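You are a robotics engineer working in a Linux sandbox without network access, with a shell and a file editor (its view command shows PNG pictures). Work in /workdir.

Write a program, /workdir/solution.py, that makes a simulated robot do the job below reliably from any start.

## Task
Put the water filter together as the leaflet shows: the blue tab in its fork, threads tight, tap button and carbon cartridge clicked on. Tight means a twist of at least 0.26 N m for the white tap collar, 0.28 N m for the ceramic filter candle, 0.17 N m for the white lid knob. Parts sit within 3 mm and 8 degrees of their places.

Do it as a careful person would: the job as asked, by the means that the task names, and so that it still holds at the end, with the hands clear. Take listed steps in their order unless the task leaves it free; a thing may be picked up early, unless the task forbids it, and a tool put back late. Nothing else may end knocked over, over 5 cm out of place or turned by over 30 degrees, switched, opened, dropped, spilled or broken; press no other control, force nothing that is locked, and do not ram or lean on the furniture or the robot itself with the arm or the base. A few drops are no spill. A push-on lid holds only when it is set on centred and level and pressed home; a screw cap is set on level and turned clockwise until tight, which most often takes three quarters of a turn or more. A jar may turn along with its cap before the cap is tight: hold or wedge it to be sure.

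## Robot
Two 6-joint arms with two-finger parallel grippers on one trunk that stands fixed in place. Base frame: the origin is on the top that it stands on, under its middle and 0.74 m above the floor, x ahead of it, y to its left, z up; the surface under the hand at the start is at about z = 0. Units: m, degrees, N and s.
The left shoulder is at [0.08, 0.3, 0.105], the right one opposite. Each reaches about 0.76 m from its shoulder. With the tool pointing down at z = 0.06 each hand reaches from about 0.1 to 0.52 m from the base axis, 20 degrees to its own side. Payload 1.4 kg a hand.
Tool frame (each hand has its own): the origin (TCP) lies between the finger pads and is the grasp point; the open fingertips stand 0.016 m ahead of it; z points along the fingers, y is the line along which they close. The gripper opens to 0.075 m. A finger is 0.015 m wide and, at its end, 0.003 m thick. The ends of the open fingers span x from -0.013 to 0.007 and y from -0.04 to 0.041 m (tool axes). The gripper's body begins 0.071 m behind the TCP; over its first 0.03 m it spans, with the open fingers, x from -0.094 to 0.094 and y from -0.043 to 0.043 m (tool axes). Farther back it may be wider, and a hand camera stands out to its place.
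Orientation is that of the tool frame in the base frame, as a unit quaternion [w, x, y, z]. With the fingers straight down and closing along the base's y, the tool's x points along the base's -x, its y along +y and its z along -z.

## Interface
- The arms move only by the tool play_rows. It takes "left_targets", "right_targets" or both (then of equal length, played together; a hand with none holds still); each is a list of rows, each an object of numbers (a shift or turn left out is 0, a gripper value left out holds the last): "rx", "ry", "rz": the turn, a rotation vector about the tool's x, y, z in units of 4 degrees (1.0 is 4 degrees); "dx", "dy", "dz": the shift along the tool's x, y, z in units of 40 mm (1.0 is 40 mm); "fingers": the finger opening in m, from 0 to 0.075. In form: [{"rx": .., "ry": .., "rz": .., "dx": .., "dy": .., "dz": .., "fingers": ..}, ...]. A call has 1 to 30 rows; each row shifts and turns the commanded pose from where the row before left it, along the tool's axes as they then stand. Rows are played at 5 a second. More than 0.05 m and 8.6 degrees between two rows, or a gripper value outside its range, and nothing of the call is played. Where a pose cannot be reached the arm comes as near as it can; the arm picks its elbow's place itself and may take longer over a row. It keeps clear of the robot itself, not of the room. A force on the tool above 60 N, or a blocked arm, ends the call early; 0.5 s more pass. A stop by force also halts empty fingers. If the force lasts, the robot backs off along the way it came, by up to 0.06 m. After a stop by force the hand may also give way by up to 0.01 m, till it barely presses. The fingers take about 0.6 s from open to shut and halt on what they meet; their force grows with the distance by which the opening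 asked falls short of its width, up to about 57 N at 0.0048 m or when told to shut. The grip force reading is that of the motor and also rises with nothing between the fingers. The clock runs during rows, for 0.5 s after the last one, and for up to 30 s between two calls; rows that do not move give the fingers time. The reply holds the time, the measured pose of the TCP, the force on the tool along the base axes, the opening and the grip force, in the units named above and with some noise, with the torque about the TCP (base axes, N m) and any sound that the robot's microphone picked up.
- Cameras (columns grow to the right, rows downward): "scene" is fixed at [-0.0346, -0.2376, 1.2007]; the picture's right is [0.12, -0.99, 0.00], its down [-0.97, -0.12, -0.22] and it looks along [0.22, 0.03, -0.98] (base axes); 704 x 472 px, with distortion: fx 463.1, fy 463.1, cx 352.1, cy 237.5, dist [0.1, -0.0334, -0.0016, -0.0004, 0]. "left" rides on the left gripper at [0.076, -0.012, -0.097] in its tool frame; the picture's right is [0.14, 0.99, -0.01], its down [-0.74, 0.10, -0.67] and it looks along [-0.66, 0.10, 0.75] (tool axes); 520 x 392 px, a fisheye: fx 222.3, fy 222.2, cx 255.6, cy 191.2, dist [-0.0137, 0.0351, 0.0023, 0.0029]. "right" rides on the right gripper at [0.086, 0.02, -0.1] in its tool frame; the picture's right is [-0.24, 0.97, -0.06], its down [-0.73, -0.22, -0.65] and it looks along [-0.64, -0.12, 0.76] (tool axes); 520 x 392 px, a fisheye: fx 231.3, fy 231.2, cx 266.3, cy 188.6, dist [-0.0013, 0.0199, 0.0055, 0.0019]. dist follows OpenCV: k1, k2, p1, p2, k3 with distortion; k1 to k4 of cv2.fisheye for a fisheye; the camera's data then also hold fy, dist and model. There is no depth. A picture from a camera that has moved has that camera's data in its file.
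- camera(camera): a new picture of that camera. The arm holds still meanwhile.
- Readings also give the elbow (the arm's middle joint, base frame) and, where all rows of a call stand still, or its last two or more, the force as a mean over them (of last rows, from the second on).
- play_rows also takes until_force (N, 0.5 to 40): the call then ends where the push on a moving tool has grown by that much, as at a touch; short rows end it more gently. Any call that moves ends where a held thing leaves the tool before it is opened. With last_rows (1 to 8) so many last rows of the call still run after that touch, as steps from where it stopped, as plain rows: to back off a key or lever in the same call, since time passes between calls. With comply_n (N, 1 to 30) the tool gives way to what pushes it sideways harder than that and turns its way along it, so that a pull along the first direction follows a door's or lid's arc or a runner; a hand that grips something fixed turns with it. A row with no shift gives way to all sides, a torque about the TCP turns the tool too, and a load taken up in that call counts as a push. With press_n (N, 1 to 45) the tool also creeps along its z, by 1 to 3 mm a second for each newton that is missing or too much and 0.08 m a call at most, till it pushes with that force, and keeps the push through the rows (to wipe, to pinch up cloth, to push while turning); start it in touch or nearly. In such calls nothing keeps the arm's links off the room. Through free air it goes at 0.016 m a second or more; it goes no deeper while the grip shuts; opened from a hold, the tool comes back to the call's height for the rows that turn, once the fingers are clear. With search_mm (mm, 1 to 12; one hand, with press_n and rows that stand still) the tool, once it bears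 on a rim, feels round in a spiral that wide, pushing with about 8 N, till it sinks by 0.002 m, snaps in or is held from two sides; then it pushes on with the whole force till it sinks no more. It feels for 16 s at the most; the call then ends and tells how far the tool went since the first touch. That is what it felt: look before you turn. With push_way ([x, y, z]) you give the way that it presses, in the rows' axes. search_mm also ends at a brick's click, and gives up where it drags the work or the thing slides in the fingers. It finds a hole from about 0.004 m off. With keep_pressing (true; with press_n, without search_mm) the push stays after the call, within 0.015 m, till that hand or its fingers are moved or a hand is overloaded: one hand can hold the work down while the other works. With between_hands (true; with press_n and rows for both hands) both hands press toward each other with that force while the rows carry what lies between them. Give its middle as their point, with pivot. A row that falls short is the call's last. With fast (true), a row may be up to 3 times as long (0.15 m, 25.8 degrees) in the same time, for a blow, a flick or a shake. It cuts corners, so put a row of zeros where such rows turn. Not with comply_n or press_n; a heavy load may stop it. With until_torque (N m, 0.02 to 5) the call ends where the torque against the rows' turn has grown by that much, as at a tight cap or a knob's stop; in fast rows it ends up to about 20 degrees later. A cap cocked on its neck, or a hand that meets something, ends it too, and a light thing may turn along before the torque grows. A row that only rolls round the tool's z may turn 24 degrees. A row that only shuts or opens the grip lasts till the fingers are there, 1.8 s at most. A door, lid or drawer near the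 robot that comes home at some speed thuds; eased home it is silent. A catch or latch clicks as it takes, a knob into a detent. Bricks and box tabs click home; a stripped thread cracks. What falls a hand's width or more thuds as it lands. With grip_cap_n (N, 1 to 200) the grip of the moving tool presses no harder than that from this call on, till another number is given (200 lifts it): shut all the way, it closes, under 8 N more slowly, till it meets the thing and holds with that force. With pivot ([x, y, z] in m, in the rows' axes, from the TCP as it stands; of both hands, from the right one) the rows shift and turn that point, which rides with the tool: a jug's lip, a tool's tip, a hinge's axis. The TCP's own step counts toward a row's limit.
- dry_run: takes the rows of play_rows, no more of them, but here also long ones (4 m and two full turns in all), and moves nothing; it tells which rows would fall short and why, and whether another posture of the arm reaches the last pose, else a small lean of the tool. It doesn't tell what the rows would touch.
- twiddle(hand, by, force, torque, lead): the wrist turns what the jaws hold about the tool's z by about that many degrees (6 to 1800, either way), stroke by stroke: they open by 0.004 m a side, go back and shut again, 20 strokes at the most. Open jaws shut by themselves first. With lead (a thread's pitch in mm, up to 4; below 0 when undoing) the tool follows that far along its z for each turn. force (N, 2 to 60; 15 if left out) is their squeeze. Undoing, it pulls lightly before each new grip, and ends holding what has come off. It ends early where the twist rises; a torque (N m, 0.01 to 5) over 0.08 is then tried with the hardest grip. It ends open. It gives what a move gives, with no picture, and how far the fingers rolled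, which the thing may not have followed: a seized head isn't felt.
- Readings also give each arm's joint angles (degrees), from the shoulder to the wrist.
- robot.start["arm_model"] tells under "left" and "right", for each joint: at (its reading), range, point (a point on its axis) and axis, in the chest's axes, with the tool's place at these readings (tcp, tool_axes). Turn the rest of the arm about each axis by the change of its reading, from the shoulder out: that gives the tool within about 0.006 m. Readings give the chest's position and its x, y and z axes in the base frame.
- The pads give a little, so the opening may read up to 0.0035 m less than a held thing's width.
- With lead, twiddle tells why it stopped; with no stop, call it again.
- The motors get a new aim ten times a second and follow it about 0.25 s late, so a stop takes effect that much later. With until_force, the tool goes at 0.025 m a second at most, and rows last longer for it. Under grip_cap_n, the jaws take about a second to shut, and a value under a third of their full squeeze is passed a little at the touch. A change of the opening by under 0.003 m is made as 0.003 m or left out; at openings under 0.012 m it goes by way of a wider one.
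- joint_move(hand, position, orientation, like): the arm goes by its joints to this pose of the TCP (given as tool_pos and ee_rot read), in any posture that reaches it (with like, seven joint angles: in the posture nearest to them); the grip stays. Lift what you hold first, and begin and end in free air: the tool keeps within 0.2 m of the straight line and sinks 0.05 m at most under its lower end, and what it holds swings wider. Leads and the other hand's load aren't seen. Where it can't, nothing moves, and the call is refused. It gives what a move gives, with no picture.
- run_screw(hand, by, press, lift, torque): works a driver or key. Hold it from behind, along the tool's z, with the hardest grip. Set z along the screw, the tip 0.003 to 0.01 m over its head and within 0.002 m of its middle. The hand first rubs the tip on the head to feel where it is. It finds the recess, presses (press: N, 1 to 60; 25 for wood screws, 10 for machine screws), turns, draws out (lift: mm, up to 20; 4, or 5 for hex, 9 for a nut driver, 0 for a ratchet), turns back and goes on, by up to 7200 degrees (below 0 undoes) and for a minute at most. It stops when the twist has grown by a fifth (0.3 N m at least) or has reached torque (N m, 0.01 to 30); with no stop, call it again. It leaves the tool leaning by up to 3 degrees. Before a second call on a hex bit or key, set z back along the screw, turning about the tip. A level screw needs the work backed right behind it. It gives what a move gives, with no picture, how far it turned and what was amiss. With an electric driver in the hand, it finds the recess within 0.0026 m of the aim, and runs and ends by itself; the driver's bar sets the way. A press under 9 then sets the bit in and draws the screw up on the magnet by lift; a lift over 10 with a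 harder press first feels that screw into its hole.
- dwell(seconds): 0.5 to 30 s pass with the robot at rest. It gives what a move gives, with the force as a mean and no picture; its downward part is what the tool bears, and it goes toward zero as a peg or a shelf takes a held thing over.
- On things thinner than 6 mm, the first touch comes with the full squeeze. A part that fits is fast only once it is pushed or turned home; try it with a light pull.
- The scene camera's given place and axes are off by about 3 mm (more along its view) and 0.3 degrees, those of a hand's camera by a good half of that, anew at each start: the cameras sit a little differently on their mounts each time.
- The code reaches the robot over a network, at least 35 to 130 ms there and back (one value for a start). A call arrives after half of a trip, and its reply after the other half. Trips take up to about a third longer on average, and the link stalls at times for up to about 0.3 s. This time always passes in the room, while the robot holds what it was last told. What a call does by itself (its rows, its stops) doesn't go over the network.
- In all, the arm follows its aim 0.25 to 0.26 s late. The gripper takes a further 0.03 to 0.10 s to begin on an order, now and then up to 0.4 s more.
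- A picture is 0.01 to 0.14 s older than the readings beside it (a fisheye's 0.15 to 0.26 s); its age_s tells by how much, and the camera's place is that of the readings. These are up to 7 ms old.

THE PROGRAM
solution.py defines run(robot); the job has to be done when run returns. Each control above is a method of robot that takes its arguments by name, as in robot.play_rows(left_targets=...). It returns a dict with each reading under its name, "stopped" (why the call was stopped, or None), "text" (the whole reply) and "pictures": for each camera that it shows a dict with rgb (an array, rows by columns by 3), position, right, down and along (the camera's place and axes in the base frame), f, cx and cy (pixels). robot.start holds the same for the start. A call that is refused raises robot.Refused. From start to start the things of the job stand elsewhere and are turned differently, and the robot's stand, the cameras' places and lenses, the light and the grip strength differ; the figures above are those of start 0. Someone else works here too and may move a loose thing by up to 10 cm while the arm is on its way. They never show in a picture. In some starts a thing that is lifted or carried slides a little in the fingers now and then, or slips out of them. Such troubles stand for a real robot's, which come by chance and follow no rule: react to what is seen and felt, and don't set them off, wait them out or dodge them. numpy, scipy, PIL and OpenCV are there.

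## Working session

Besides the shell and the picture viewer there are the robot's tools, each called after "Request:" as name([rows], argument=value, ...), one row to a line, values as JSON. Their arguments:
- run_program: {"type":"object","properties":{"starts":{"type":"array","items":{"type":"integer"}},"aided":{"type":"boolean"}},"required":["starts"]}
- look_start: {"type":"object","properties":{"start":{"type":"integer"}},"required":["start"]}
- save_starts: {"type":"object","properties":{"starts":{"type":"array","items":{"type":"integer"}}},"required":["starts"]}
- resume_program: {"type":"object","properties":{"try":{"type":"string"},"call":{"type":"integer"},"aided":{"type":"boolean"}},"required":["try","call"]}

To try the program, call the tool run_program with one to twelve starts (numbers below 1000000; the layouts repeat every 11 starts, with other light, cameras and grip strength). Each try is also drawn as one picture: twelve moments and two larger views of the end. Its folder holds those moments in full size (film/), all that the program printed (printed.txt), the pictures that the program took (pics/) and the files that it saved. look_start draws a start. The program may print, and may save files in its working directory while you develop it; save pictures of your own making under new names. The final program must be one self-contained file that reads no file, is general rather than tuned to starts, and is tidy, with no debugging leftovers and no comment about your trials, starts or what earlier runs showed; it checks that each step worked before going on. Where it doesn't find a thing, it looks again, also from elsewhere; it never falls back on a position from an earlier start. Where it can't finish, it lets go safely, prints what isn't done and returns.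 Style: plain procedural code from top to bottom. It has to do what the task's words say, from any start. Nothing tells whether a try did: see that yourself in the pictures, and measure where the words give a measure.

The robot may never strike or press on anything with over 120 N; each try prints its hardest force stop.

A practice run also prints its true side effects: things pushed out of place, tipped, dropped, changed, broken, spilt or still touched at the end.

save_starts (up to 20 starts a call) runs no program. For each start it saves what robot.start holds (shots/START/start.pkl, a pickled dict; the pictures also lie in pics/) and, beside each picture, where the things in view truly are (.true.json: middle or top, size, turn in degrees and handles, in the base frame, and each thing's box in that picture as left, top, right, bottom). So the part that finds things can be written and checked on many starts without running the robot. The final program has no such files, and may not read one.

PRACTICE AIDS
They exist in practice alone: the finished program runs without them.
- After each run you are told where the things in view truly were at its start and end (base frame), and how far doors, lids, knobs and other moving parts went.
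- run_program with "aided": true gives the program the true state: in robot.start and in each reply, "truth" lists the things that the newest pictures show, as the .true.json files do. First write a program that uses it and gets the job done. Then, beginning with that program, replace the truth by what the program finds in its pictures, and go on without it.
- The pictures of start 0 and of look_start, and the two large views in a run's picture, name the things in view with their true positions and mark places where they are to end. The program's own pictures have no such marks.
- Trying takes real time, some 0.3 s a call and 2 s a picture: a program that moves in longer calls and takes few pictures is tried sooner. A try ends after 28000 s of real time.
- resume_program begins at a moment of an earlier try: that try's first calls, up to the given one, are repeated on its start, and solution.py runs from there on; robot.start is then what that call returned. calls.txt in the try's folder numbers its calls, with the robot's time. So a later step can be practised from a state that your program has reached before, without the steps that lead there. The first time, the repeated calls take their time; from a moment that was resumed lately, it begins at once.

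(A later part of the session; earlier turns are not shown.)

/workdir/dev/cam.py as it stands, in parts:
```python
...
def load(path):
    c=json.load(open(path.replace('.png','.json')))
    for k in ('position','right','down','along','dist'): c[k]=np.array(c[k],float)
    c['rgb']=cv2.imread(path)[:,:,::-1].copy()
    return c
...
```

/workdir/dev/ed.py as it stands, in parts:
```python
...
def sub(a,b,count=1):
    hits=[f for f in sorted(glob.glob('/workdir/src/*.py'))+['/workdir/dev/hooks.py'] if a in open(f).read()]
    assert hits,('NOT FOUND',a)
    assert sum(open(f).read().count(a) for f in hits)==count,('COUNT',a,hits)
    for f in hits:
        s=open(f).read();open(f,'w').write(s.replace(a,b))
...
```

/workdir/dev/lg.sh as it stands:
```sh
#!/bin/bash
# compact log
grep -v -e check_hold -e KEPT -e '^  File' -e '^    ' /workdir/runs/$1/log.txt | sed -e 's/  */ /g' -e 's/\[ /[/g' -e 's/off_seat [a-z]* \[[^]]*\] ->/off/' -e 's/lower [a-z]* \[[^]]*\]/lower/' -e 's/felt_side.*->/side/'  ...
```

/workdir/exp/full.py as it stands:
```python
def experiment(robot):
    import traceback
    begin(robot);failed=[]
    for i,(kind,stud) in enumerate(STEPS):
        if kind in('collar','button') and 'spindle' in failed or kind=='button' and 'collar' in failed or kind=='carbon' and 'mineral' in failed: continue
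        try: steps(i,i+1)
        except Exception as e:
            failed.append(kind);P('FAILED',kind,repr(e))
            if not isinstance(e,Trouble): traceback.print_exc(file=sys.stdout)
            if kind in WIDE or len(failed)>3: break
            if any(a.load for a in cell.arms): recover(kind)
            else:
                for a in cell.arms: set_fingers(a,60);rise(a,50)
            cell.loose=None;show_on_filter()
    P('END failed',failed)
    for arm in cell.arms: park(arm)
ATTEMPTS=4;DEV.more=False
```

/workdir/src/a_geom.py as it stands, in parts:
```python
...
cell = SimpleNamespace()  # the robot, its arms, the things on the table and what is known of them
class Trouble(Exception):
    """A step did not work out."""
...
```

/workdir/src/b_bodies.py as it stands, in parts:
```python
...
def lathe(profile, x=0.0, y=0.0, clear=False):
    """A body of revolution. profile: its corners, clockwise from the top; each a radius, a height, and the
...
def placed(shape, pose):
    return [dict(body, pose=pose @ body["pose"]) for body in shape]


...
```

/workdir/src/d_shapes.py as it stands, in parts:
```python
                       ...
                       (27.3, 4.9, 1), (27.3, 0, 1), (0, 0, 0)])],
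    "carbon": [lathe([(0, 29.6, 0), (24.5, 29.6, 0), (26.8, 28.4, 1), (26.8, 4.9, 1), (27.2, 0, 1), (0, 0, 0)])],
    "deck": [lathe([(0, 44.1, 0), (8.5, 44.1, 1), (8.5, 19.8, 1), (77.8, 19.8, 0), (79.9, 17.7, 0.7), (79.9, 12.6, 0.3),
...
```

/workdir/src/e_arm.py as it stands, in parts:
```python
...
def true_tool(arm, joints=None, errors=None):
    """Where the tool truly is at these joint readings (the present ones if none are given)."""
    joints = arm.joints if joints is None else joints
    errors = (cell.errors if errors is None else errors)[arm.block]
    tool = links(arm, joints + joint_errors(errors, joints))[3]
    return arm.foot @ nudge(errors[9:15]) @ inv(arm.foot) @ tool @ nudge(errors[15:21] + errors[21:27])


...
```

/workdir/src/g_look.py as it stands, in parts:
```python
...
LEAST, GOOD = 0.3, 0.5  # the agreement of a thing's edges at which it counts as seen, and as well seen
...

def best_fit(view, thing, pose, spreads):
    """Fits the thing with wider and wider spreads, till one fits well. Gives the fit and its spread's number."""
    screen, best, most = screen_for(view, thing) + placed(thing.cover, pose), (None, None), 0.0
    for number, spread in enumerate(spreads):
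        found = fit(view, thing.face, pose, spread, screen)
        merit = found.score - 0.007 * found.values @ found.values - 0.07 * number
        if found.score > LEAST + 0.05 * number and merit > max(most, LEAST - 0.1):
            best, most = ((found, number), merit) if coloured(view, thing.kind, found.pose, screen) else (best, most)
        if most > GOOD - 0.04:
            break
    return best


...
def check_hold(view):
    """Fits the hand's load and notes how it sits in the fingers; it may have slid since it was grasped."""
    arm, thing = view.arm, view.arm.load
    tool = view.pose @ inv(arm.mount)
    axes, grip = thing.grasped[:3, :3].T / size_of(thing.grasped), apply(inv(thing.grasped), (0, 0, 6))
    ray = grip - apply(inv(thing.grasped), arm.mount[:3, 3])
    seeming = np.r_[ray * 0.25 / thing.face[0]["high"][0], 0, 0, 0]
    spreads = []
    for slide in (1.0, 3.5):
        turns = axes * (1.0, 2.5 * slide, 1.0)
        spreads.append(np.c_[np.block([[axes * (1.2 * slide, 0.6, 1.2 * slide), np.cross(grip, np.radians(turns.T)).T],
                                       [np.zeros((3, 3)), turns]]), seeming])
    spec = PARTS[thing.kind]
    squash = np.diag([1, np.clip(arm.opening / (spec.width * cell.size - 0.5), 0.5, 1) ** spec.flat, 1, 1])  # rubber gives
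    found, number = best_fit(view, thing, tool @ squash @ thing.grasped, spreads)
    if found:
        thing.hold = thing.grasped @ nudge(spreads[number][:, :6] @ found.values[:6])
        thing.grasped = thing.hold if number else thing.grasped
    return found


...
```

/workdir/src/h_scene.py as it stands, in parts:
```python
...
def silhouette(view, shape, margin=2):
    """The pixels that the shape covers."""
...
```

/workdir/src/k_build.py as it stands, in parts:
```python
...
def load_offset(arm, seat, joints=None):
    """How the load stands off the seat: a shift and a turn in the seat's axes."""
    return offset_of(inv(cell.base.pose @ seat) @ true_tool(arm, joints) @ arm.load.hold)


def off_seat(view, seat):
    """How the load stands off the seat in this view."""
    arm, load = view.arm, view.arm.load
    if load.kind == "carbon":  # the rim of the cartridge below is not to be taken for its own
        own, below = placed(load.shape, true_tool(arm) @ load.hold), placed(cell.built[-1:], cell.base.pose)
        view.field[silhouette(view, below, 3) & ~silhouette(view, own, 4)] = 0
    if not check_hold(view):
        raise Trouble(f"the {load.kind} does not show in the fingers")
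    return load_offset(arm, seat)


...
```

```bash
cd /workdir && cat dev/ed.py dev/mk.sh && python3 - <<'E'
exec(open('/workdir/dev/ed.py').read())
sub('''    arm, load = view.arm, view.arm.load
    if load.kind == "carbon":  # the rim of the cartridge below is not to be taken for its own
        own, below = placed(load.shape, true_tool(arm) @ load.hold), placed(cell.built[-1:], cell.base.pose)
        view.field[silhouette(view, below, 3) & ~silhouette(view, own, 4)] = 0
    if not check_hold(view):
        raise Trouble(f"the {load.kind} does not show in the fingers")
    return load_offset(arm, seat)''','''    if not check_hold(view):
        raise Trouble(f"the {view.arm.load.kind} does not show in the fingers")
    return load_offset(view.arm, seat)''')
sub('''[lathe([(0, 29.6, 0), (24.5, 29.6, 0), (26.8, 28.4, 1), (26.8, 4.9, 1), (27.2, 0, 1), (0, 0, 0)])]''','''[lathe([(0, 29.3, 0), (26.1, 29.3, 1), (26.8, 5.3, 1), (27.2, 0, 1), (0, 0, 0)])]''')
sub('''def best_fit(view, thing, pose, spreads):
    """Fits the thing with wider and wider spreads, till one fits well. Gives the fit and its spread's number."""''','''def best_fit(view, thing, pose, spreads, enough=GOOD - 0.04):
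    """Fits the thing with wider and wider spreads, till one fits well enough. Gives the fit and its spread's number."""''')
sub('''        if most > GOOD - 0.04:
            break
    return best''','''        if most > enough:
            break
    return best''')
sub('''    spreads = []
    for slide in (1.0, 3.5):
        turns = axes * (1.0, 2.5 * slide, 1.0)
        spreads.append(np.c_[np.block([[axes * (1.2 * slide, 0.6, 1.2 * slide), np.cross(grip, np.radians(turns.T)).T],''','''    spreads, vague = [], thing.kind == "carbon"  # its few edges tell little of how it leans
    for slide, lean in ((1.2, 0.9 if vague else 2.5), (4.2, 8.75)):
        turns = axes * (1.0, lean, 1.0)
        spreads.append(np.c_[np.block([[axes * (slide, 0.6, slide), np.cross(grip, np.radians(turns.T)).T],''')
sub('''tool @ squash @ thing.grasped, spreads)''','''tool @ squash @ thing.grasped, spreads, GOOD - (0.12 if vague else 0.04))''')
E
dev/mk.sh exp/full.py && python3 -c "import solution" && time python3 dev/plan2.py 54 45 28 53 35 18 38 36 30 44 59 2>&1 | tail -40
```

```text
import glob
def sub(a,b,count=1):
    hits=[f for f in sorted(glob.glob('/workdir/src/*.py'))+['/workdir/dev/hooks.py'] if a in open(f).read()]
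    assert hits,('NOT FOUND',a)
    assert sum(open(f).read().count(a) for f in hits)==count,('COUNT',a,hits)
    for f in hits:
        s=open(f).read();open(f,'w').write(s.replace(a,b))
def func(name,text):
    import re
    for f in sorted(glob.glob('/workdir/src/*.py')):
        s=open(f).read();m=re.search(r'^def '+name+r'\(.*?(?=\n\n\n\S|\n?\Z)',s,re.S|re.M)
        if m:
            new=s[:m.start()]+text.strip('\n')+s[m.end():] if text.strip() else s[:m.start()].rstrip('\n')+s[m.end():]
            open(f,'w').write(new);return
    assert 0,('NO FUNC',name)
#!/bin/bash
cd /workdir && cat src/*.py dev/hooks.py "$1" > solution.py && python3 -m py_compile solution.py && echo built
built
54 [] [360. 246.] -80 23s sea:l26t-8(sea483,259)>l32t16 can:r29t94(can374,-67)>l27t62/120 can:r31t64(can239,-159)>r29t74/110 sle:l27t-4(sle147,378)>l34t44 kno:l28t-16(kno76,435)>l24t48/60
45 [] [397. -81.] -92 34s col:l23t-8(col115,213)>r29t36/110 can:r9t134(can141,-365)>r33t62/120 can:r24t118(can519,-171)>r33t74/120 sle:r19t54(sle537,-0)>r34t44
28 [] [365.  -2.] -78 25s can:l29t60(tan488,234)>r32t40(sle205,-400)>r12t128(can539,-24)>l30t62/110 can:l26t64(can520,98)>l22t62/50
53 [] [336. 236.] -95 20s col:l15t36/30 can:r15t82/30 can:l19t70(can452,216)>l29t66/90
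35 [] [385.  62.] -97 18s col:l25t-16(col92,421)>l26t40/120 can:l14t124(can590,-24)>r33t62/120 can:r30t88(can485,-280)>r28t70/120 kno:l30t12(kno159,379)>l29t48/80
18 [] [391. 203.] -111 19s 
38 [] [377. 240.] -98 17s can:l31t64(can212,-105)>l31t62/110 can:l29t106(can543,103)>r27t66/70 can:l20t128(can518,204)>l25t78/80
36 [] [436. -37.] -76 42s sea:r21t-36(sea135,-324)>r32t20 but:l27t-8(but156,350)>l34t20 can:r29t70(can228,-186)>r27t66/80 kno:l34t44(kno286,340)>r22t48/40
30 [] [385.  29.] -104 23s can:r31t64(can427,-311)>r31t66/110 can:l27t88(can114,-115)>l27t66/120
44 [] [ 423. -185.] -82 11s can:r29t112(can297,-461)>l25t82/70 can:r28t64(can171,-432)>r30t74/110 lid:l35t40(lid428,298)>r34t40
59 [] [372. 138.] -91 8s can:l16t124(can473,199)>r27t66/100
real	3m59.922s
user	4m47.964s
sys	0m0.275s
```

Request:
run_program(starts=[26,27,28,22], aided=true)

```text
start 26: the program ran to its end; ended at 1822 s after 982 calls; force stops 0; side effects: filter sleeve0 on the floor; filter tank is still touched; picture: runs/071_start26/film.png
truly, at the start (base frame, m): filter base middle [0.347, 0.131, 0.055], turned -91.0 degrees; red tap seal middle [0.23, 0.504, -0.004], turned 157.0 degrees; tap spindle middle [0.261, 0.635, 0.023], turned -12.0 degrees; mineral stone cartridge middle [0.386, 0.461, 0.013], turned 180.0 degrees; candle deck middle [0.445, -0.06, 0.015], turned -18.0 degrees; black rubber washer middle [0.121, -0.127, -0.004], turned -165.0 degrees; blue mesh sleeve middle [0.159, 0.54, 0.027], turned 58.0 degrees; black rubber washer middle [0.188, 0.046, -0.004], turned 137.0 degrees; blue mesh sleeve middle [0.239, -0.233, 0.027], turned -94.0 degrees; black rubber washer middle [0.352, -0.317, -0.004], turned -153.0 degrees; blue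 mesh sleeve middle [0.628, -0.153, 0.027], turned -40.0 degrees; clear upper tank middle [0.484, 0.375, 0.049], turned -87.0 degrees; blue filter lid middle [0.441, 0.624, 0.016], turned -83.0 degrees; white tap collar middle [0.361, 0.4, 0.003], turned 71.0 degrees; blue tap button middle [0.232, 0.315, 0.002], turned 1.0 degrees; black carbon cartridge middle [0.343, 0.344, 0.008], turned 21.0 degrees
truly, at the end (base frame, m): filter base middle [0.343, 0.142, 0.055], turned -100.0 degrees; mineral stone cartridge middle [0.368, 0.144, 0.057], turned 20.0 degrees; candle deck middle [0.162, 0.101, 0.088], turned -129.0 degrees; blue mesh sleeve middle [0.067, 0.174, 0.015], turned 82.0 degrees; blue mesh sleeve middle [0.168, 0.158, 0.015], turned 29.0 degrees; clear upper tank middle [0.158, 0.564, 0.201], turned -7.0 degrees; blue filter lid middle [0.441, 0.624, 0.016], turned -83.0 degrees; white tap collar middle [0.251, 0.165, 0.079], turned 127.0 degrees; blue tap button middle [0.25, 0.164, 0.103], turned -120.0 degrees; black carbon cartridge middle [0.367, 0.144, 0.083], turned -31.0 degrees; ceramic filter candle middle [0.203, 0.151, 0.057], turned -154.0 degrees; white switch module middle [0.19, -0.449, 0.011], turned -47.0 degrees; white switch module middle [0.321, -0.463, 0.011], turned -61.0 degrees; spindle block middle [0.254, 0.384, 0.003], turned -78.0 degrees; white switch module middle [0.361, -0.41, 0.011], turned -62.0 degrees; red switch module middle [0.417, -0.487, 0.011], turned -99.0 degrees

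start 27: the program ran to its end; ended at 2057 s after 1078 calls; force stops 0; side effects: none; picture: runs/071_start27/film.png
truly, at the start (base frame, m): filter base middle [0.354, 0.237, 0.049], turned -97.0 degrees; red tap seal middle [0.479, -0.211, -0.006], turned -123.0 degrees; tap spindle middle [0.309, -0.053, 0.019], turned 138.0 degrees; mineral stone cartridge middle [0.149, 0.233, 0.01], turned -113.0 degrees; candle deck middle [0.622, 0.634, 0.012], turned -89.0 degrees; black rubber washer middle [0.265, 0.102, -0.006], turned -126.0 degrees; black rubber washer middle [0.06, 0.1, -0.006], turned -149.0 degrees; blue mesh sleeve middle [0.338, -0.107, 0.023], turned -107.0 degrees; black rubber washer middle [0.163, 0.151, -0.006], turned 130.0 degrees; blue mesh sleeve middle [0.267, 0.481, 0.023], turned 176.0 degrees; clear upper tank middle [0.559, 0.359, 0.043], turned -90.0 degrees; blue filter lid middle [0.469, -0.062, 0.013], turned 23.0 degrees; white tap collar middle [0.106, 0.527, 0.001], turned -155.0 degrees; blue tap button middle [0.269, 0.558, 0.0], turned -17.0 degrees; black carbon cartridge middle [0.402, 0.625, 0.005], turned -156.0 degrees; ceramic filter candle middle [0.559, 0.208, 0.009], turned 5.0 degrees
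truly, at the end (base frame, m): filter base middle [0.354, 0.255, 0.049], turned -110.0 degrees; candle deck middle [0.374, 0.243, 0.112], turned -111.0 degrees; blue mesh sleeve middle [0.339, 0.247, 0.14], turned 88.0 degrees; blue mesh sleeve middle [0.393, 0.291, 0.14], turned 144.0 degrees; clear upper tank middle [0.378, 0.254, 0.155], turned -94.0 degrees; blue filter lid middle [0.379, 0.255, 0.221], turned 50.0 degrees; white tap collar middle [0.274, 0.291, 0.071], turned -73.0 degrees; blue tap button middle [0.274, 0.29, 0.093], turned -97.0 degrees; ceramic filter candle middle [0.338, 0.247, 0.155], turned -59.0 degrees; white lid knob middle [0.379, 0.255, 0.244], turned 72.0 degrees; red switch module middle [0.353, -0.446, 0.011], turned -85.0 degrees; white switch module middle [0.241, -0.385, 0.011], turned -80.0 degrees; white switch module middle [0.306, -0.401, 0.011], turned -134.0 degrees; spindle block middle [0.327, 0.419, 0.001], turned -121.0 degrees; narrow cover plate middle [0.352, -0.677, 0.009], turned -97.0 degrees; white switch module middle [0.251, -0.326, 0.011], turned -58.0 degrees

start 28: the program ran to its end; ended at 2374 s after 1231 calls; force stops 0; side effects: filter tank on the floor; picture: runs/071_start28/film.png
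truly, at the start (base frame, m): filter base middle [0.341, -0.016, 0.061], turned -78.0 degrees; red tap seal middle [0.172, -0.004, 0.001], turned -61.0 degrees; tap spindle middle [0.271, 0.136, 0.028], turned -157.0 degrees; mineral stone cartridge middle [0.338, 0.214, 0.018], turned -98.0 degrees; candle deck middle [0.508, 0.499, 0.021], turned -87.0 degrees; black rubber washer middle [0.202, 0.152, 0.001], turned -155.0 degrees; blue mesh sleeve middle [0.308, 0.333, 0.032], turned -130.0 degrees; black rubber washer middle [0.263, -0.179, 0.001], turned 176.0 degrees; blue mesh sleeve middle [0.369, -0.424, 0.032], turned 19.0 degrees; black rubber washer middle [0.207, -0.149, 0.001], turned -65.0 degrees; blue mesh sleeve middle [0.205, -0.398, 0.032], turned 137.0 degrees; clear upper tank middle [0.486, 0.231, 0.055], turned 175.0 degrees; blue filter lid middle [0.454, -0.236, 0.022], turned -30.0 degrees; white tap collar middle [0.354, 0.283, 0.009], turned -110.0 degrees; blue tap button middle [0.152, 0.076, 0.008], turned -144.0 degrees; black carbon cartridge middle [0.146, 0.404, 0.013], turned -171.0 degrees
truly, at the end (base frame, m): filter base middle [0.343, -0.012, 0.061], turned -82.0 degrees; red tap seal middle [0.248, -0.017, 0.073], turned -85.0 degrees; mineral stone cartridge middle [0.366, -0.002, 0.063], turned -141.0 degrees; candle deck middle [0.369, -0.013, 0.13], turned -83.0 degrees; blue mesh sleeve middle [0.362, 0.041, 0.161], turned 174.0 degrees; blue mesh sleeve middle [0.333, -0.027, 0.161], turned 86.0 degrees; blue mesh sleeve middle [0.408, -0.018, 0.161], turned -116.0 degrees; blue filter lid middle [0.454, -0.236, 0.022], turned -30.0 degrees; white tap collar middle [0.247, -0.018, 0.085], turned -103.0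 degrees; blue tap button middle [0.248, -0.018, 0.109], turned -167.0 degrees; ceramic filter candle middle [0.407, -0.018, 0.178], turned -14.0 degrees; ceramic filter candle middle [0.332, -0.028, 0.178], turned -23.0 degrees; ceramic filter candle middle [0.362, 0.042, 0.178], turned 34.0 degrees; white lid knob middle [0.142, 0.293, 0.013], turned -165.0 degrees; white switch module middle [0.209, -0.581, 0.017], turned -76.0 degrees; white switch module middle [0.22, -0.455, 0.017], turned -86.0 degrees

start 22: the program ran to its end; ended at 2644 s after 1292 calls; force stops 2, the hardest at 75 N; side effects: none; picture: runs/071_start22/film.png
truly, at the start (base frame, m): filter base middle [0.398, -0.194, 0.064], turned -82.0 degrees; red tap seal middle [0.329, -0.494, 0.002], turned -167.0 degrees; tap spindle middle [0.161, 0.115, 0.03], turned 110.0 degrees; mineral stone cartridge middle [0.317, 0.211, 0.02], turned -126.0 degrees; candle deck middle [0.486, -0.393, 0.022], turned -86.0 degrees; black rubber washer middle [0.283, -0.512, 0.002], turned -174.0 degrees; blue mesh sleeve middle [0.151, -0.019, 0.034], turned -142.0 degrees; black rubber washer middle [0.081, -0.131, 0.002], turned 48.0 degrees; blue mesh sleeve middle [0.116, -0.574, 0.034], turned -171.0 degrees; black rubber washer middle [0.034, 0.11, 0.002], turned 176.0 degrees; blue mesh sleeve middle [0.418, -0.643, 0.034], turned -134.0 degrees; clear upper tank middle [0.469, 0.047, 0.058], turned 0.0 degrees; blue filter lid middle [0.427, 0.297, 0.023], turned 59.0 degrees; white tap collar middle [0.213, -0.066, 0.01], turned -69.0 degrees; blue tap button middle [0.363, -0.07, 0.009], turned -110.0 degrees; black carbon cartridge middle [0.29, 0.137, 0.015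], turned 42.0 degrees
truly, at the end (base frame, m): filter base middle [0.397, -0.194, 0.064], turned -83.0 degrees; red tap seal middle [0.3, -0.199, 0.076], turned -115.0 degrees; mineral stone cartridge middle [0.422, -0.184, 0.066], turned 126.0 degrees; candle deck middle [0.424, -0.196, 0.136], turned -84.0 degrees; blue mesh sleeve middle [0.464, -0.203, 0.167], turned 172.0 degrees; blue mesh sleeve middle [0.387, -0.21, 0.167], turned -64.0 degrees; blue mesh sleeve middle [0.419, -0.139, 0.167], turned -108.0 degrees; clear upper tank middle [0.423, -0.183, 0.184], turned -19.0 degrees; blue filter lid middle [0.423, -0.182, 0.258], turned -19.0 degrees; white tap collar middle [0.299, -0.199, 0.089], turned 49.0 degrees; blue tap button middle [0.299, -0.198, 0.113], turned -100.0 degrees; black carbon cartridge middle [0.394, -0.129, 0.073], turned 27.0 degrees; ceramic filter candle middle [0.418, -0.139, 0.184], turned -4.0 degrees; ceramic filter candle middle [0.386, -0.211, 0.184], turned 66.0 degrees; white lid knob middle [0.423, -0.182, 0.284], turned -55.0 degrees; white switch module middle [0.305, -0.681, 0.018], turned -67.0 degrees
```

```bash
cd /workdir && cat dev/tr.sh dev/st.sh && dev/tr.sh 071_start26 071_start27 071_start28 071_start22 2>&1 | cut -c1-220
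```

```text
#!/bin/bash
# troubles only
for r in "$@"; do echo "## $r"; grep -E '^[a-z]+: |FAILED|END|^real|Error|left the tool' /workdir/runs/$r/log.txt | sed -e 's/  */ /g' | cut -c1-130; done
#!/bin/bash
# compact log of one step: run step width
/workdir/dev/lg.sh $1 ${3:-150} | awk -v s="=== STEP $2 " 'index($0,"=== STEP"){p=index($0,s)} p'
## 071_start26
[373|652] >> stopped in row 3 (left hand): the held thing left the tool; the commanded pose is now the measured one
washer: the washer slipped out of the fingers
candle: the candle slid past its place
candle: the candle is not where it was seen
tank: the filter's base is not where it was seen
tank: the filter's base is not where it was seen
tank: the filter's base is not where it was seen
tank: the filter's base is not where it was seen
[981|1816] FAILED tank Trouble('the tank could not be fitted')
[981|1816] END failed ['tank']
real 2907 cpu 300 {'play_rows': [384, 827, 1024], 'camera': [252, 148, 0], 'dry_run': [23, 8, 0], 'play_rows+press': [123, 856, 27
## 071_start27
washer: the fingers missed the washer
[847|1595] >> heard: thud | stopped in row 6 (left hand): the held thing left the tool; the commanded pose is now the measured one
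sleeve: the sleeve slipped out of the fingers
[1077|2052] END failed []
real 3900 cpu 327 {'play_rows': [423, 1126, 1164], 'camera': [250, 159, 0], 'dry_run': [25, 13, 0], 'play_rows+press': [198, 1516,
## 071_start28
washer: the fingers missed the washer
washer: the fingers missed the washer
candle: the candle slid past its place
candle: the left arm does not reach there
tank: no tank is to be seen
tank: no tank is to be seen
tank: no tank is to be seen
tank: no tank is to be seen
[1230|2370] FAILED tank Trouble('the tank could not be fitted')
[1230|2370] END failed ['tank']
real 3227 cpu 353 {'play_rows': [528, 1115, 1566], 'camera': [358, 220, 0], 'dry_run': [22, 18, 0], 'play_rows+press': [118, 781, 
## 071_start22
carbon: the carbon does not show in its place
carbon: the carbon lay where no hand could grip it
carbon: the fingers missed the carbon
carbon: the carbon does not show in its place
[537|1142] FAILED carbon Trouble('the carbon could not be fitted')
[594|1236] >> stopped in row 6 (right hand): the held thing left the tool; the commanded pose is now the measured one
washer: the washer slipped out of the fingers
candle: the candle slid past its place
[1291|2638] END failed ['carbon']
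real 4521 cpu 455 {'play_rows': [527, 1384, 1620], 'camera': [333, 206, 0], 'dry_run': [26, 15, 0], 'play_rows+press': [183, 1551,
```

View /workdir/runs/071_start26/film.png

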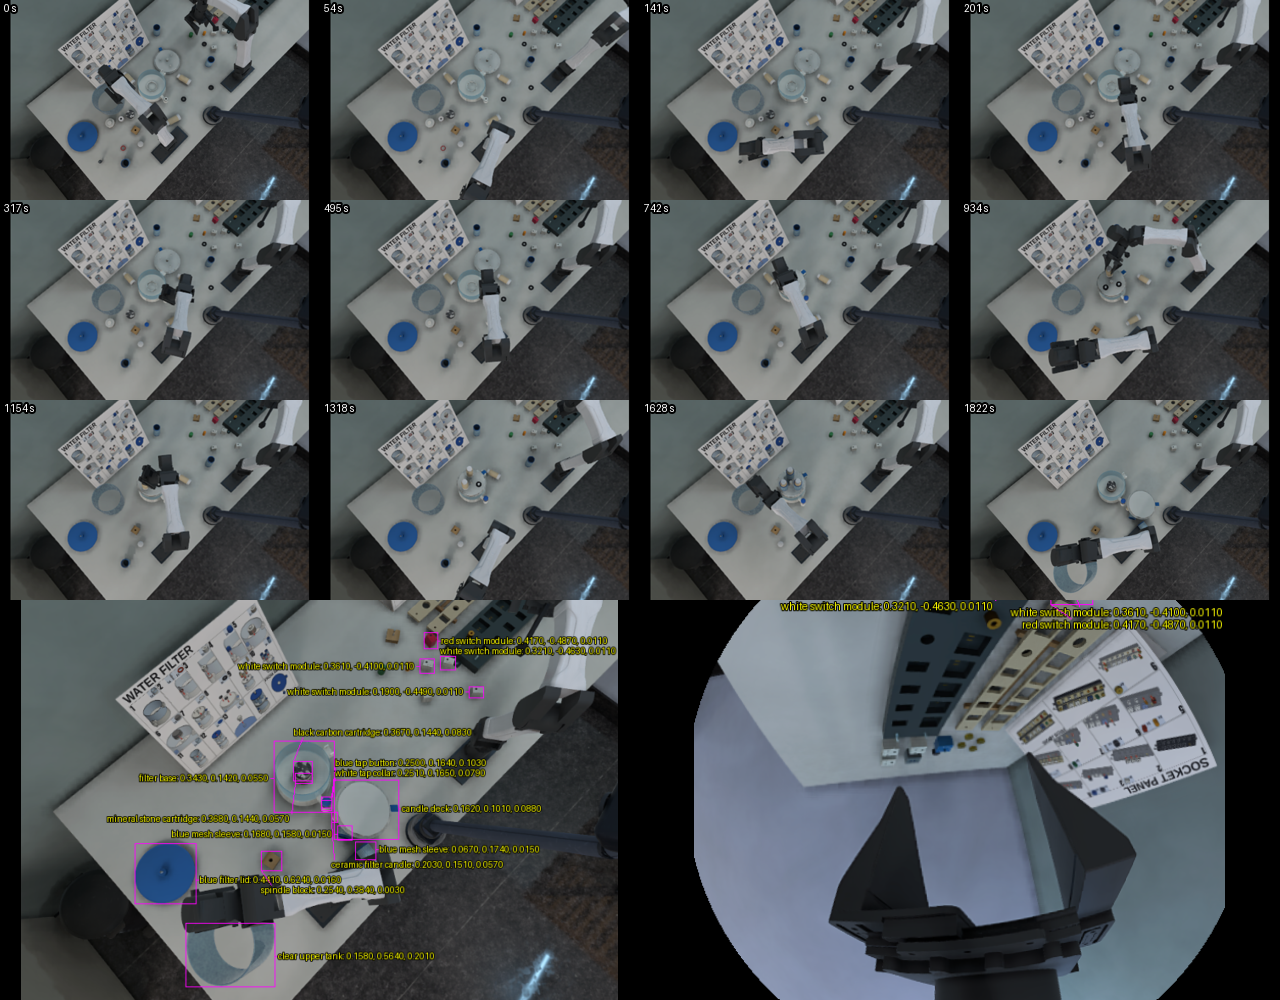

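```bash
cd /workdir && dev/st.sh 071_start26 16 200 | head -70
```

```text
[865|1614] === STEP 16 ('tank', 0)
[865|1614] next_carry tank [369.1 145. 115.4] -> (tank[485. 375. -4.] plan(left w180 t56 0>60 sFalse m34) None)
[869|1628] barred left [480. 295.4 103.9] -> False
[869|1628] go_above tank[485. 374. -4.] plan(left w180 t56 0>60 sFalse m34) -> True
[872|1632] grip left tank 0 -> None F[0.4 -0.6 0.8] T[0.09, 0.21, 0.12] o3.4 z103.3
[880|1641] >> heard: thud, thud, thud, thud | heard=thud, thud, thud, thud
tank: the filter's base is not where it was seen
[888|1661] survey -> view missing []
[894|1678] lower -> 7.0 F[-0.5 -0.5 4. ] T[0.5, 0.26, 0.1] o3.6 z104.3
[897|1680] set_down left [340. -120. -4.4] -60.0 -> None
[897|1680] next_carry tank [369.1 145.4 115.3] -> (tank[340. -122. -4.] plan(left w180 t56 -70>60 sFalse m34) None)
[903|1686] barred left [264.3 -139.2 103.8] -> False
[903|1686] go_above tank[341. -122. -5.] plan(left w180 t56 -70>60 sFalse m34) -> True
[907|1691] grip left tank 0 -> None F[0.6 -0.7 -0. ] T[0.0, 0.05, -0.01] o3.2 z104.5
tank: the filter's base is not where it was seen
[921|1718] survey -> view missing []
[928|1733] lower -> 4.9 F[-0.5 0.4 3.5] T[0.0, 0.12, 0.01] o2.6 z110.4
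[931|1736] set_down left [340. -120. -4.5] -60.0 -> None
[931|1736] next_carry tank [369. 146. 115.3] -> (tank[340. -124. -5.] plan(left w180 t56 -70>60 sFalse m34) None)
[935|1740] barred left [265.6 -143.9 103.8] -> False
[935|1740] go_above tank[342. -124. -5.] plan(left w180 t56 -70>60 sFalse m34) -> True
[940|1747] grip left tank 0 -> None F[-0.2 -0.2 0.1] T[0.08, 0.03, 0.04] o3.4 z102.8
tank: the filter's base is not where it was seen
[955|1775] survey -> view missing []
[962|1791] lower -> 4.8 F[-0.4 0.9 3.2] T[0.01, 0.06, 0.02] o2.6 z110.4
[965|1793] set_down left [340. -120. -4.6] -60.0 -> None
[965|1793] next_carry tank [368.5 146.4 115.3] -> (tank[345. -124. -5.] plan(left w180 t56 -60>60 sFalse m34) None)
[971|1799] barred left [274.2 -163.5 103.8] -> False
[971|1799] go_above tank[343. -124. -5.] plan(left w180 t56 -60>60 sFalse m34) -> True
[974|1803] grip left tank 0 -> None F[0.2 -0.5 0.3] T[-0.04, -0.05, 0.04] o3.2 z103.2
tank: the filter's base is not where it was seen
[981|1816] FAILED tank Trouble('the tank could not be fitted')
[981|1816] END failed ['tank']
real 2907 cpu 300 {'play_rows': [384, 827, 1024], 'camera': [252, 148, 0], 'dry_run': [23, 8, 0], 'play_rows+press': [123, 856, 270], 'play_rows+load': [149, 361, 365], 'play_rows+press+load': [51, 30
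```

```bash
cd /workdir && cat src/f_motion.py
```

```text
# ---------------------------------------------------------------- keeping clear and moving

ROW_UNITS = {"dx": 40, "dy": 40, "dz": 40, "rx": 4, "ry": 4, "rz": 4}
ROOM = 22.0  # more clearance than this counts no further
ALOFT = np.array([0.0, 10, 50, 70, 90, 0])  # joint angles with the hand high above everything
UPPER_ARM, FOREARM = [box((-35, 35), (-40, 40), (-30, 300), 0)], [box((-35, 275), (-40, 40), (-30, 100), 0)]
WRIST_LINK = [box((-40, 35), (-35, 35), (-110, 0), 0)]
ARM_BALLS = [np.array([(x, 0, 60, 33) for x in (90, 130, 170, 210, 245)]), np.array([(0, 0, -40, 33)])]
STAND = [post(0, 0, 54, 50, -10), dict(box((-24, 24), (-24, 24), (0, 700)), clear=True)] + [
    dict(body, guarded=True) for y in (300, -300)
    for body in (post(64, y, 61, 112, -10), post(60, y, 46, 160), box((22, 102), (y - 106, y + 106), (-10, 57)))]


def arm_shape(arm, joints=None):
    joints = arm.joints if joints is None else joints
    parts = [placed(shape, pose) for shape, pose in zip((UPPER_ARM, FOREARM, WRIST_LINK), links(arm, joints))]
    camera = box(*(arm.mount[:3, 3, None] + ((-65, 25), (-18, 18), (-25, 12))), 0)
    load = placed(arm.load.shape, arm.load.hold) if arm.load else []
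    return sum(parts, placed(gripper_shape(arm.opening) + [camera] + load, true_tool(arm, joints)))


def other(arm):
    return cell.arms[arm.side > 0]


def standing():
    return [thing for thing in cell.things if not any(thing is arm.load for arm in cell.arms)]


def lose(thing):
    """Strikes off a part that has fallen, or is not as it seemed. Gives its kind."""
    for arm in cell.arms:
        arm.load = None if arm.load is thing else arm.load
    cell.things = [it for it in cell.things if it is not thing]
    cell.toppled |= {thing.kind} & set(LEANS)
    return thing.kind


def obstacles(without=None):
    """Everything on the table as one shape."""
    return sum((placed(thing.shape, thing.pose) for thing in standing() if thing is not without), STAND + cell.clutter)


def clearance(arm, joints, opening, around, carried=None):
    """For each set of joint angles, how near the arm and the points it carries come to the shape around."""
    tools = true_tool(arm, joints)
    groups = [(tools, gripper_balls(opening, arm.mount[:3, 3])), *zip(links(arm, joints)[1:3], ARM_BALLS)]
    if carried is not None:
        groups.append((tools, np.c_[carried, np.zeros(len(carried))]))
    points = np.concatenate([apply(poses, balls[:, :3]) for poses, balls in groups], 1)
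    radii = np.concatenate([balls[:, 3] for _, balls in groups])
    over_table = points[..., 2] - cell.errors[TABLE] + 10 * (radii == 0)
    return np.minimum((np.minimum(distances(around, points), over_table) - radii).min(1), ROOM)


def skin(shape):
    """Points that outline a shape for keeping it clear of others."""
    spacing = max(8.0, shape[0]["high"][0] / 4)
    points = np.concatenate([outline(shape, np.array(eye), spacing / 1e4)[0] for eye in ((1e4, 0, 0), (0, 1e4, 0))])
    return points[np.unique(np.round(points / spacing * 1.5), axis=0, return_index=True)[1]]


def row(offset=(0.0,), fingers=None):
    """The row for this shift and turn; with fingers, also for that opening."""
    values = {key: float(value / unit) for key, unit, value in zip(ROW_UNITS, ROW_UNITS.values(), offset)}
    return values if fingers is None else dict(values, fingers=float(np.clip(fingers, 0, 75)) / 1000)


def play(arm, rows, **options):
    """Plays the rows. Tells whether a force or torque ended them early."""
    arm.strain = 0.0
    for first in range(0, len(rows), 30):
        try:
            note(cell.robot.play_rows(**{arm.name + "_targets": rows[first:first + 30]}, **options))
        except cell.robot.Refused as refusal:
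            raise Trouble(f"a move was refused ({refusal})")
        cell.last_seen = true_tool(arm)[:3, 3] * (1, 1, 0.5) if arm.load else cell.last_seen
        if arm.load and "left the tool" in str(cell.reply["stopped"]):
            raise Lost(f"the {lose(arm.load)} slipped out of the fingers")
        if cell.reply["stopped"]:
            return True
    return False


def rows_through(arm, joints, brisk=False, pace=1.0):
    """Rows from the tool's reading through the poses of these joint readings; brisk ones skip some."""
    if joint_margin(joints).min() < -1:
        raise Trouble(f"the {arm.name} arm does not reach there")

    def length(a, b):
        step = offset_of(inv(a) @ b)
        return max(norm(step[:3]) / 47, norm(step[3:]) / 8.3) / pace

    poses, here, rows = links(arm, joints)[3], links(arm, arm.joints + arm.strain)[3], []
    for i, pose in enumerate(poses):
        if brisk and i + 1 < len(poses) and length(here, poses[i + 1]) < 1:
            continue
        step, count = offset_of(inv(here) @ pose), int(length(here, pose)) + 1
        for k in range(count):
            rows.append(row(offset_of(inv(nudge(step * k / count)) @ nudge(step * (k + 1) / count))))
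        here = pose
    return rows


def line(start, goal, stride):
    """Poses on the straight way to goal, at most stride apart."""
    step = offset_of(inv(start) @ goal)
    count = int(max(norm(step[:3]) / stride, norm(step[3:]) / min(stride / 2, 6))) + 1
    return np.array([start @ nudge(step * k / count) for k in range(1, count + 1)])


def move(arm, goal, stride=15.0, rest=1, **options):
    """Moves the tool straight to goal, then rests for so many rows."""
    rows = rows_through(arm, joints_for(arm, line(true_tool(arm), goal, stride)))
    return play(arm, rows + [row()] * rest, **options)


def settle(arm, goal, within=0.5):
    """Moves to goal and corrects what the soft joints fell short by."""
    for _ in range(3):
        error = offset_of(inv(true_tool(arm)) @ goal)
        if norm(error[:3]) < within and norm(error[3:]) < 1:
            return
        move(arm, goal)


def leaning(arm, tool):
    """The joint readings for this tool pose, with the hand leaning outward as far as the wrist's range demands."""
    frame = shift(*tool[:3, 3]) @ spin("z", bearing((tool - arm.foot)[:3, 3]))
    joints = joints_for(arm, frame @ spin("y", -np.arange(30.0)) @ inv(frame) @ tool)
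    return joints[(joints[:, 3] < HIGH[3]).argmax()]


def rise(arm, height):
    """Straight up by this height, or as far as the arm gets. A hand that has pressed needs a second go."""
    goal = shift(z=height) @ true_tool(arm)
    for _ in range(2):
        joints = np.array([leaning(arm, tool) for tool in line(true_tool(arm), goal, 15.0)])
        joints = joints[np.cumprod(joint_margin(joints) > -0.5) > 0]
        if len(joints) and goal[2, 3] - true_tool(arm)[2, 3] > min(5, height / 2):
            play(arm, rows_through(arm, joints))


def hop(arm, goal):
    """Goes to a near goal from above. All joints come in the same way each time, so their friction and play repeat."""
    up, over, down = joints_for(arm, np.array([shift(z=9) @ true_tool(arm), shift(z=9) @ goal, goal]))
    swung = np.r_[np.clip([up, over + (0.8, 0, 0, 0, 2, 1.5), over], LOW, HIGH), [down]]
    play(arm, rows_through(arm, swung[[0, 1, 1, 2, 3, 3]]))


def easing(arm):
    """Rows that end a push."""
    return rows_through(arm, np.array([arm.joints] * 3)) if np.any(arm.strain) else []


def set_fingers(arm, opening, rows=4, **options):
    play(arm, easing(arm) + [row(fingers=opening)] * rows, **options)


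def way_to(arm, goal, opening):
    """Joint readings along a free way to the goal's. Branches grow upward from both ends till two can be joined.
    The way comes in two halves; the second is for fingers with this opening."""
    around = obstacles() + arm_shape(other(arm))
    carried = apply(arm.load.hold, skin(arm.load.shape)) if arm.load else None
    ends = np.array([arm.joints, goal])
    openings, end_points = (arm.opening, opening), true_tool(arm, ends)[:, :3, 3]
    end_gaps = np.concatenate([clearance(arm, ends[[k]], openings[k], around, carried) for k in (0, 1)])

    def leg(a, b, stride=4):
        return np.linspace(a, b, int(np.abs(b - a) @ (1, 1, 0.7, 0.5, 0.4, 0.3) / stride) + 2)[1:]

    def spare(a, b):
        joints = leg(a, b)
        away = norm(true_tool(arm, joints)[:, None, :3, 3] - end_points)
        wanted, half = np.minimum((end_gaps - 2 + 0.15 * away).min(1), ROOM - 2), away.argmin(1)
        return min((clearance(arm, joints[half == k], openings[k], around, carried) - wanted[half == k]).min() for k in set(half))

    rng, trees, tried = np.random.default_rng(0), [[[end]] for end in ends], set()
    for count in range(16):
        for tree in trees if count else ():
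            for step in min(0.1 + 0.3 * count, 1.3) * rng.normal((0, -22, -8, 0, 0, 0), (8, 14, 18, 18, 8, 20), (6, 6)):
                stem = tree[rng.integers(len(tree)) * (count > 3)]
                point = np.clip(stem[-1] + step + (count > 3) * (ALOFT - stem[-1]) * (0, 0.6, 0.4, 0.4, 0.4, 0), LOW + 3, HIGH - 3)
                tree += [stem + [point]] if spare(stem[-1], point) > 0 else []
        joined = {(i, j): a + b[::-1] for i, a in enumerate(trees[0]) for j, b in enumerate(trees[1]) if (i, j) not in tried}
        detours = {pair: norm(np.diff(corners, axis=0)).sum() * rng.uniform(1, 1 + 0.3 * count * (count > 3)) for pair, corners in joined.items()}
        for i, j in sorted(joined, key=detours.get)[:14]:
            tried.add((i, j))
            if spare(trees[0][i][-1], trees[1][j][-1]) > 0:
                way = np.concatenate([leg(a, b, 1) for a, b in zip(joined[i, j], joined[i, j][1:])] + [[goal]])
                return np.split(way, [max(norm(true_tool(arm, way)[:, None, :3, 3] - end_points).argmin(1).argmax(), 1)])
    raise Trouble(f"no free way for the {arm.name} arm")


def travel(arm, goal, opening=None):
    """Takes the tool through free air to the goal pose; an empty hand takes on this opening half way.
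    A heavy load on a long way needs a second go."""
    joints = joints_for(arm, goal)
    if joint_margin(joints) < 0:
        raise Trouble(f"the {arm.name} arm does not reach there")
    for _ in range(2):
        halves = way_to(arm, joints, arm.opening if opening is None else opening)
        rows = rows_through(arm, np.concatenate(halves), brisk=True)
        if opening is not None:
            rows.insert(len(rows_through(arm, halves[0], brisk=True)) - 1, row(fingers=opening))
        if play(arm, rows + [row()] * 2):
            break
        if norm(true_tool(arm)[:3, 3] - goal[:3, 3]) < 20:
            return
    raise Trouble(f"the {arm.name} arm was stopped on its way")


def barred(arm, goal):
    """Asks the robot whether its own body bars the straight way to the goal, and bears that in mind."""
    joints = joints_for(arm, line(true_tool(arm), goal, 15.0))
    answer = cell.robot.dry_run(**{arm.name + "_targets": rows_through(arm, joints)})["text"]
    short = max(map(float, re.findall(r"short by ([0-9.]+) m", answer)), default=0.0) > 0.0
    arm.shunned += [(joints[-1], 7, np.inf)] * short
    return short


def tool_at(point, heading, tilt):
    """The tool pose at a point, with level jaws; the fingers lean from straight down toward the heading."""
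    return shift(*point) @ spin("z", heading) @ spin("y", -tilt) @ DOWN


def park(arm, heading=55):
    """Takes the arm high and so far to its own side."""
    goal = arm.foot @ spin("z", heading * arm.side) @ tool_at((290, 0, 260), 0, 40)
    if norm(true_tool(arm)[:3, 3] - goal[:3, 3]) > 30:
        travel(arm, goal)
```

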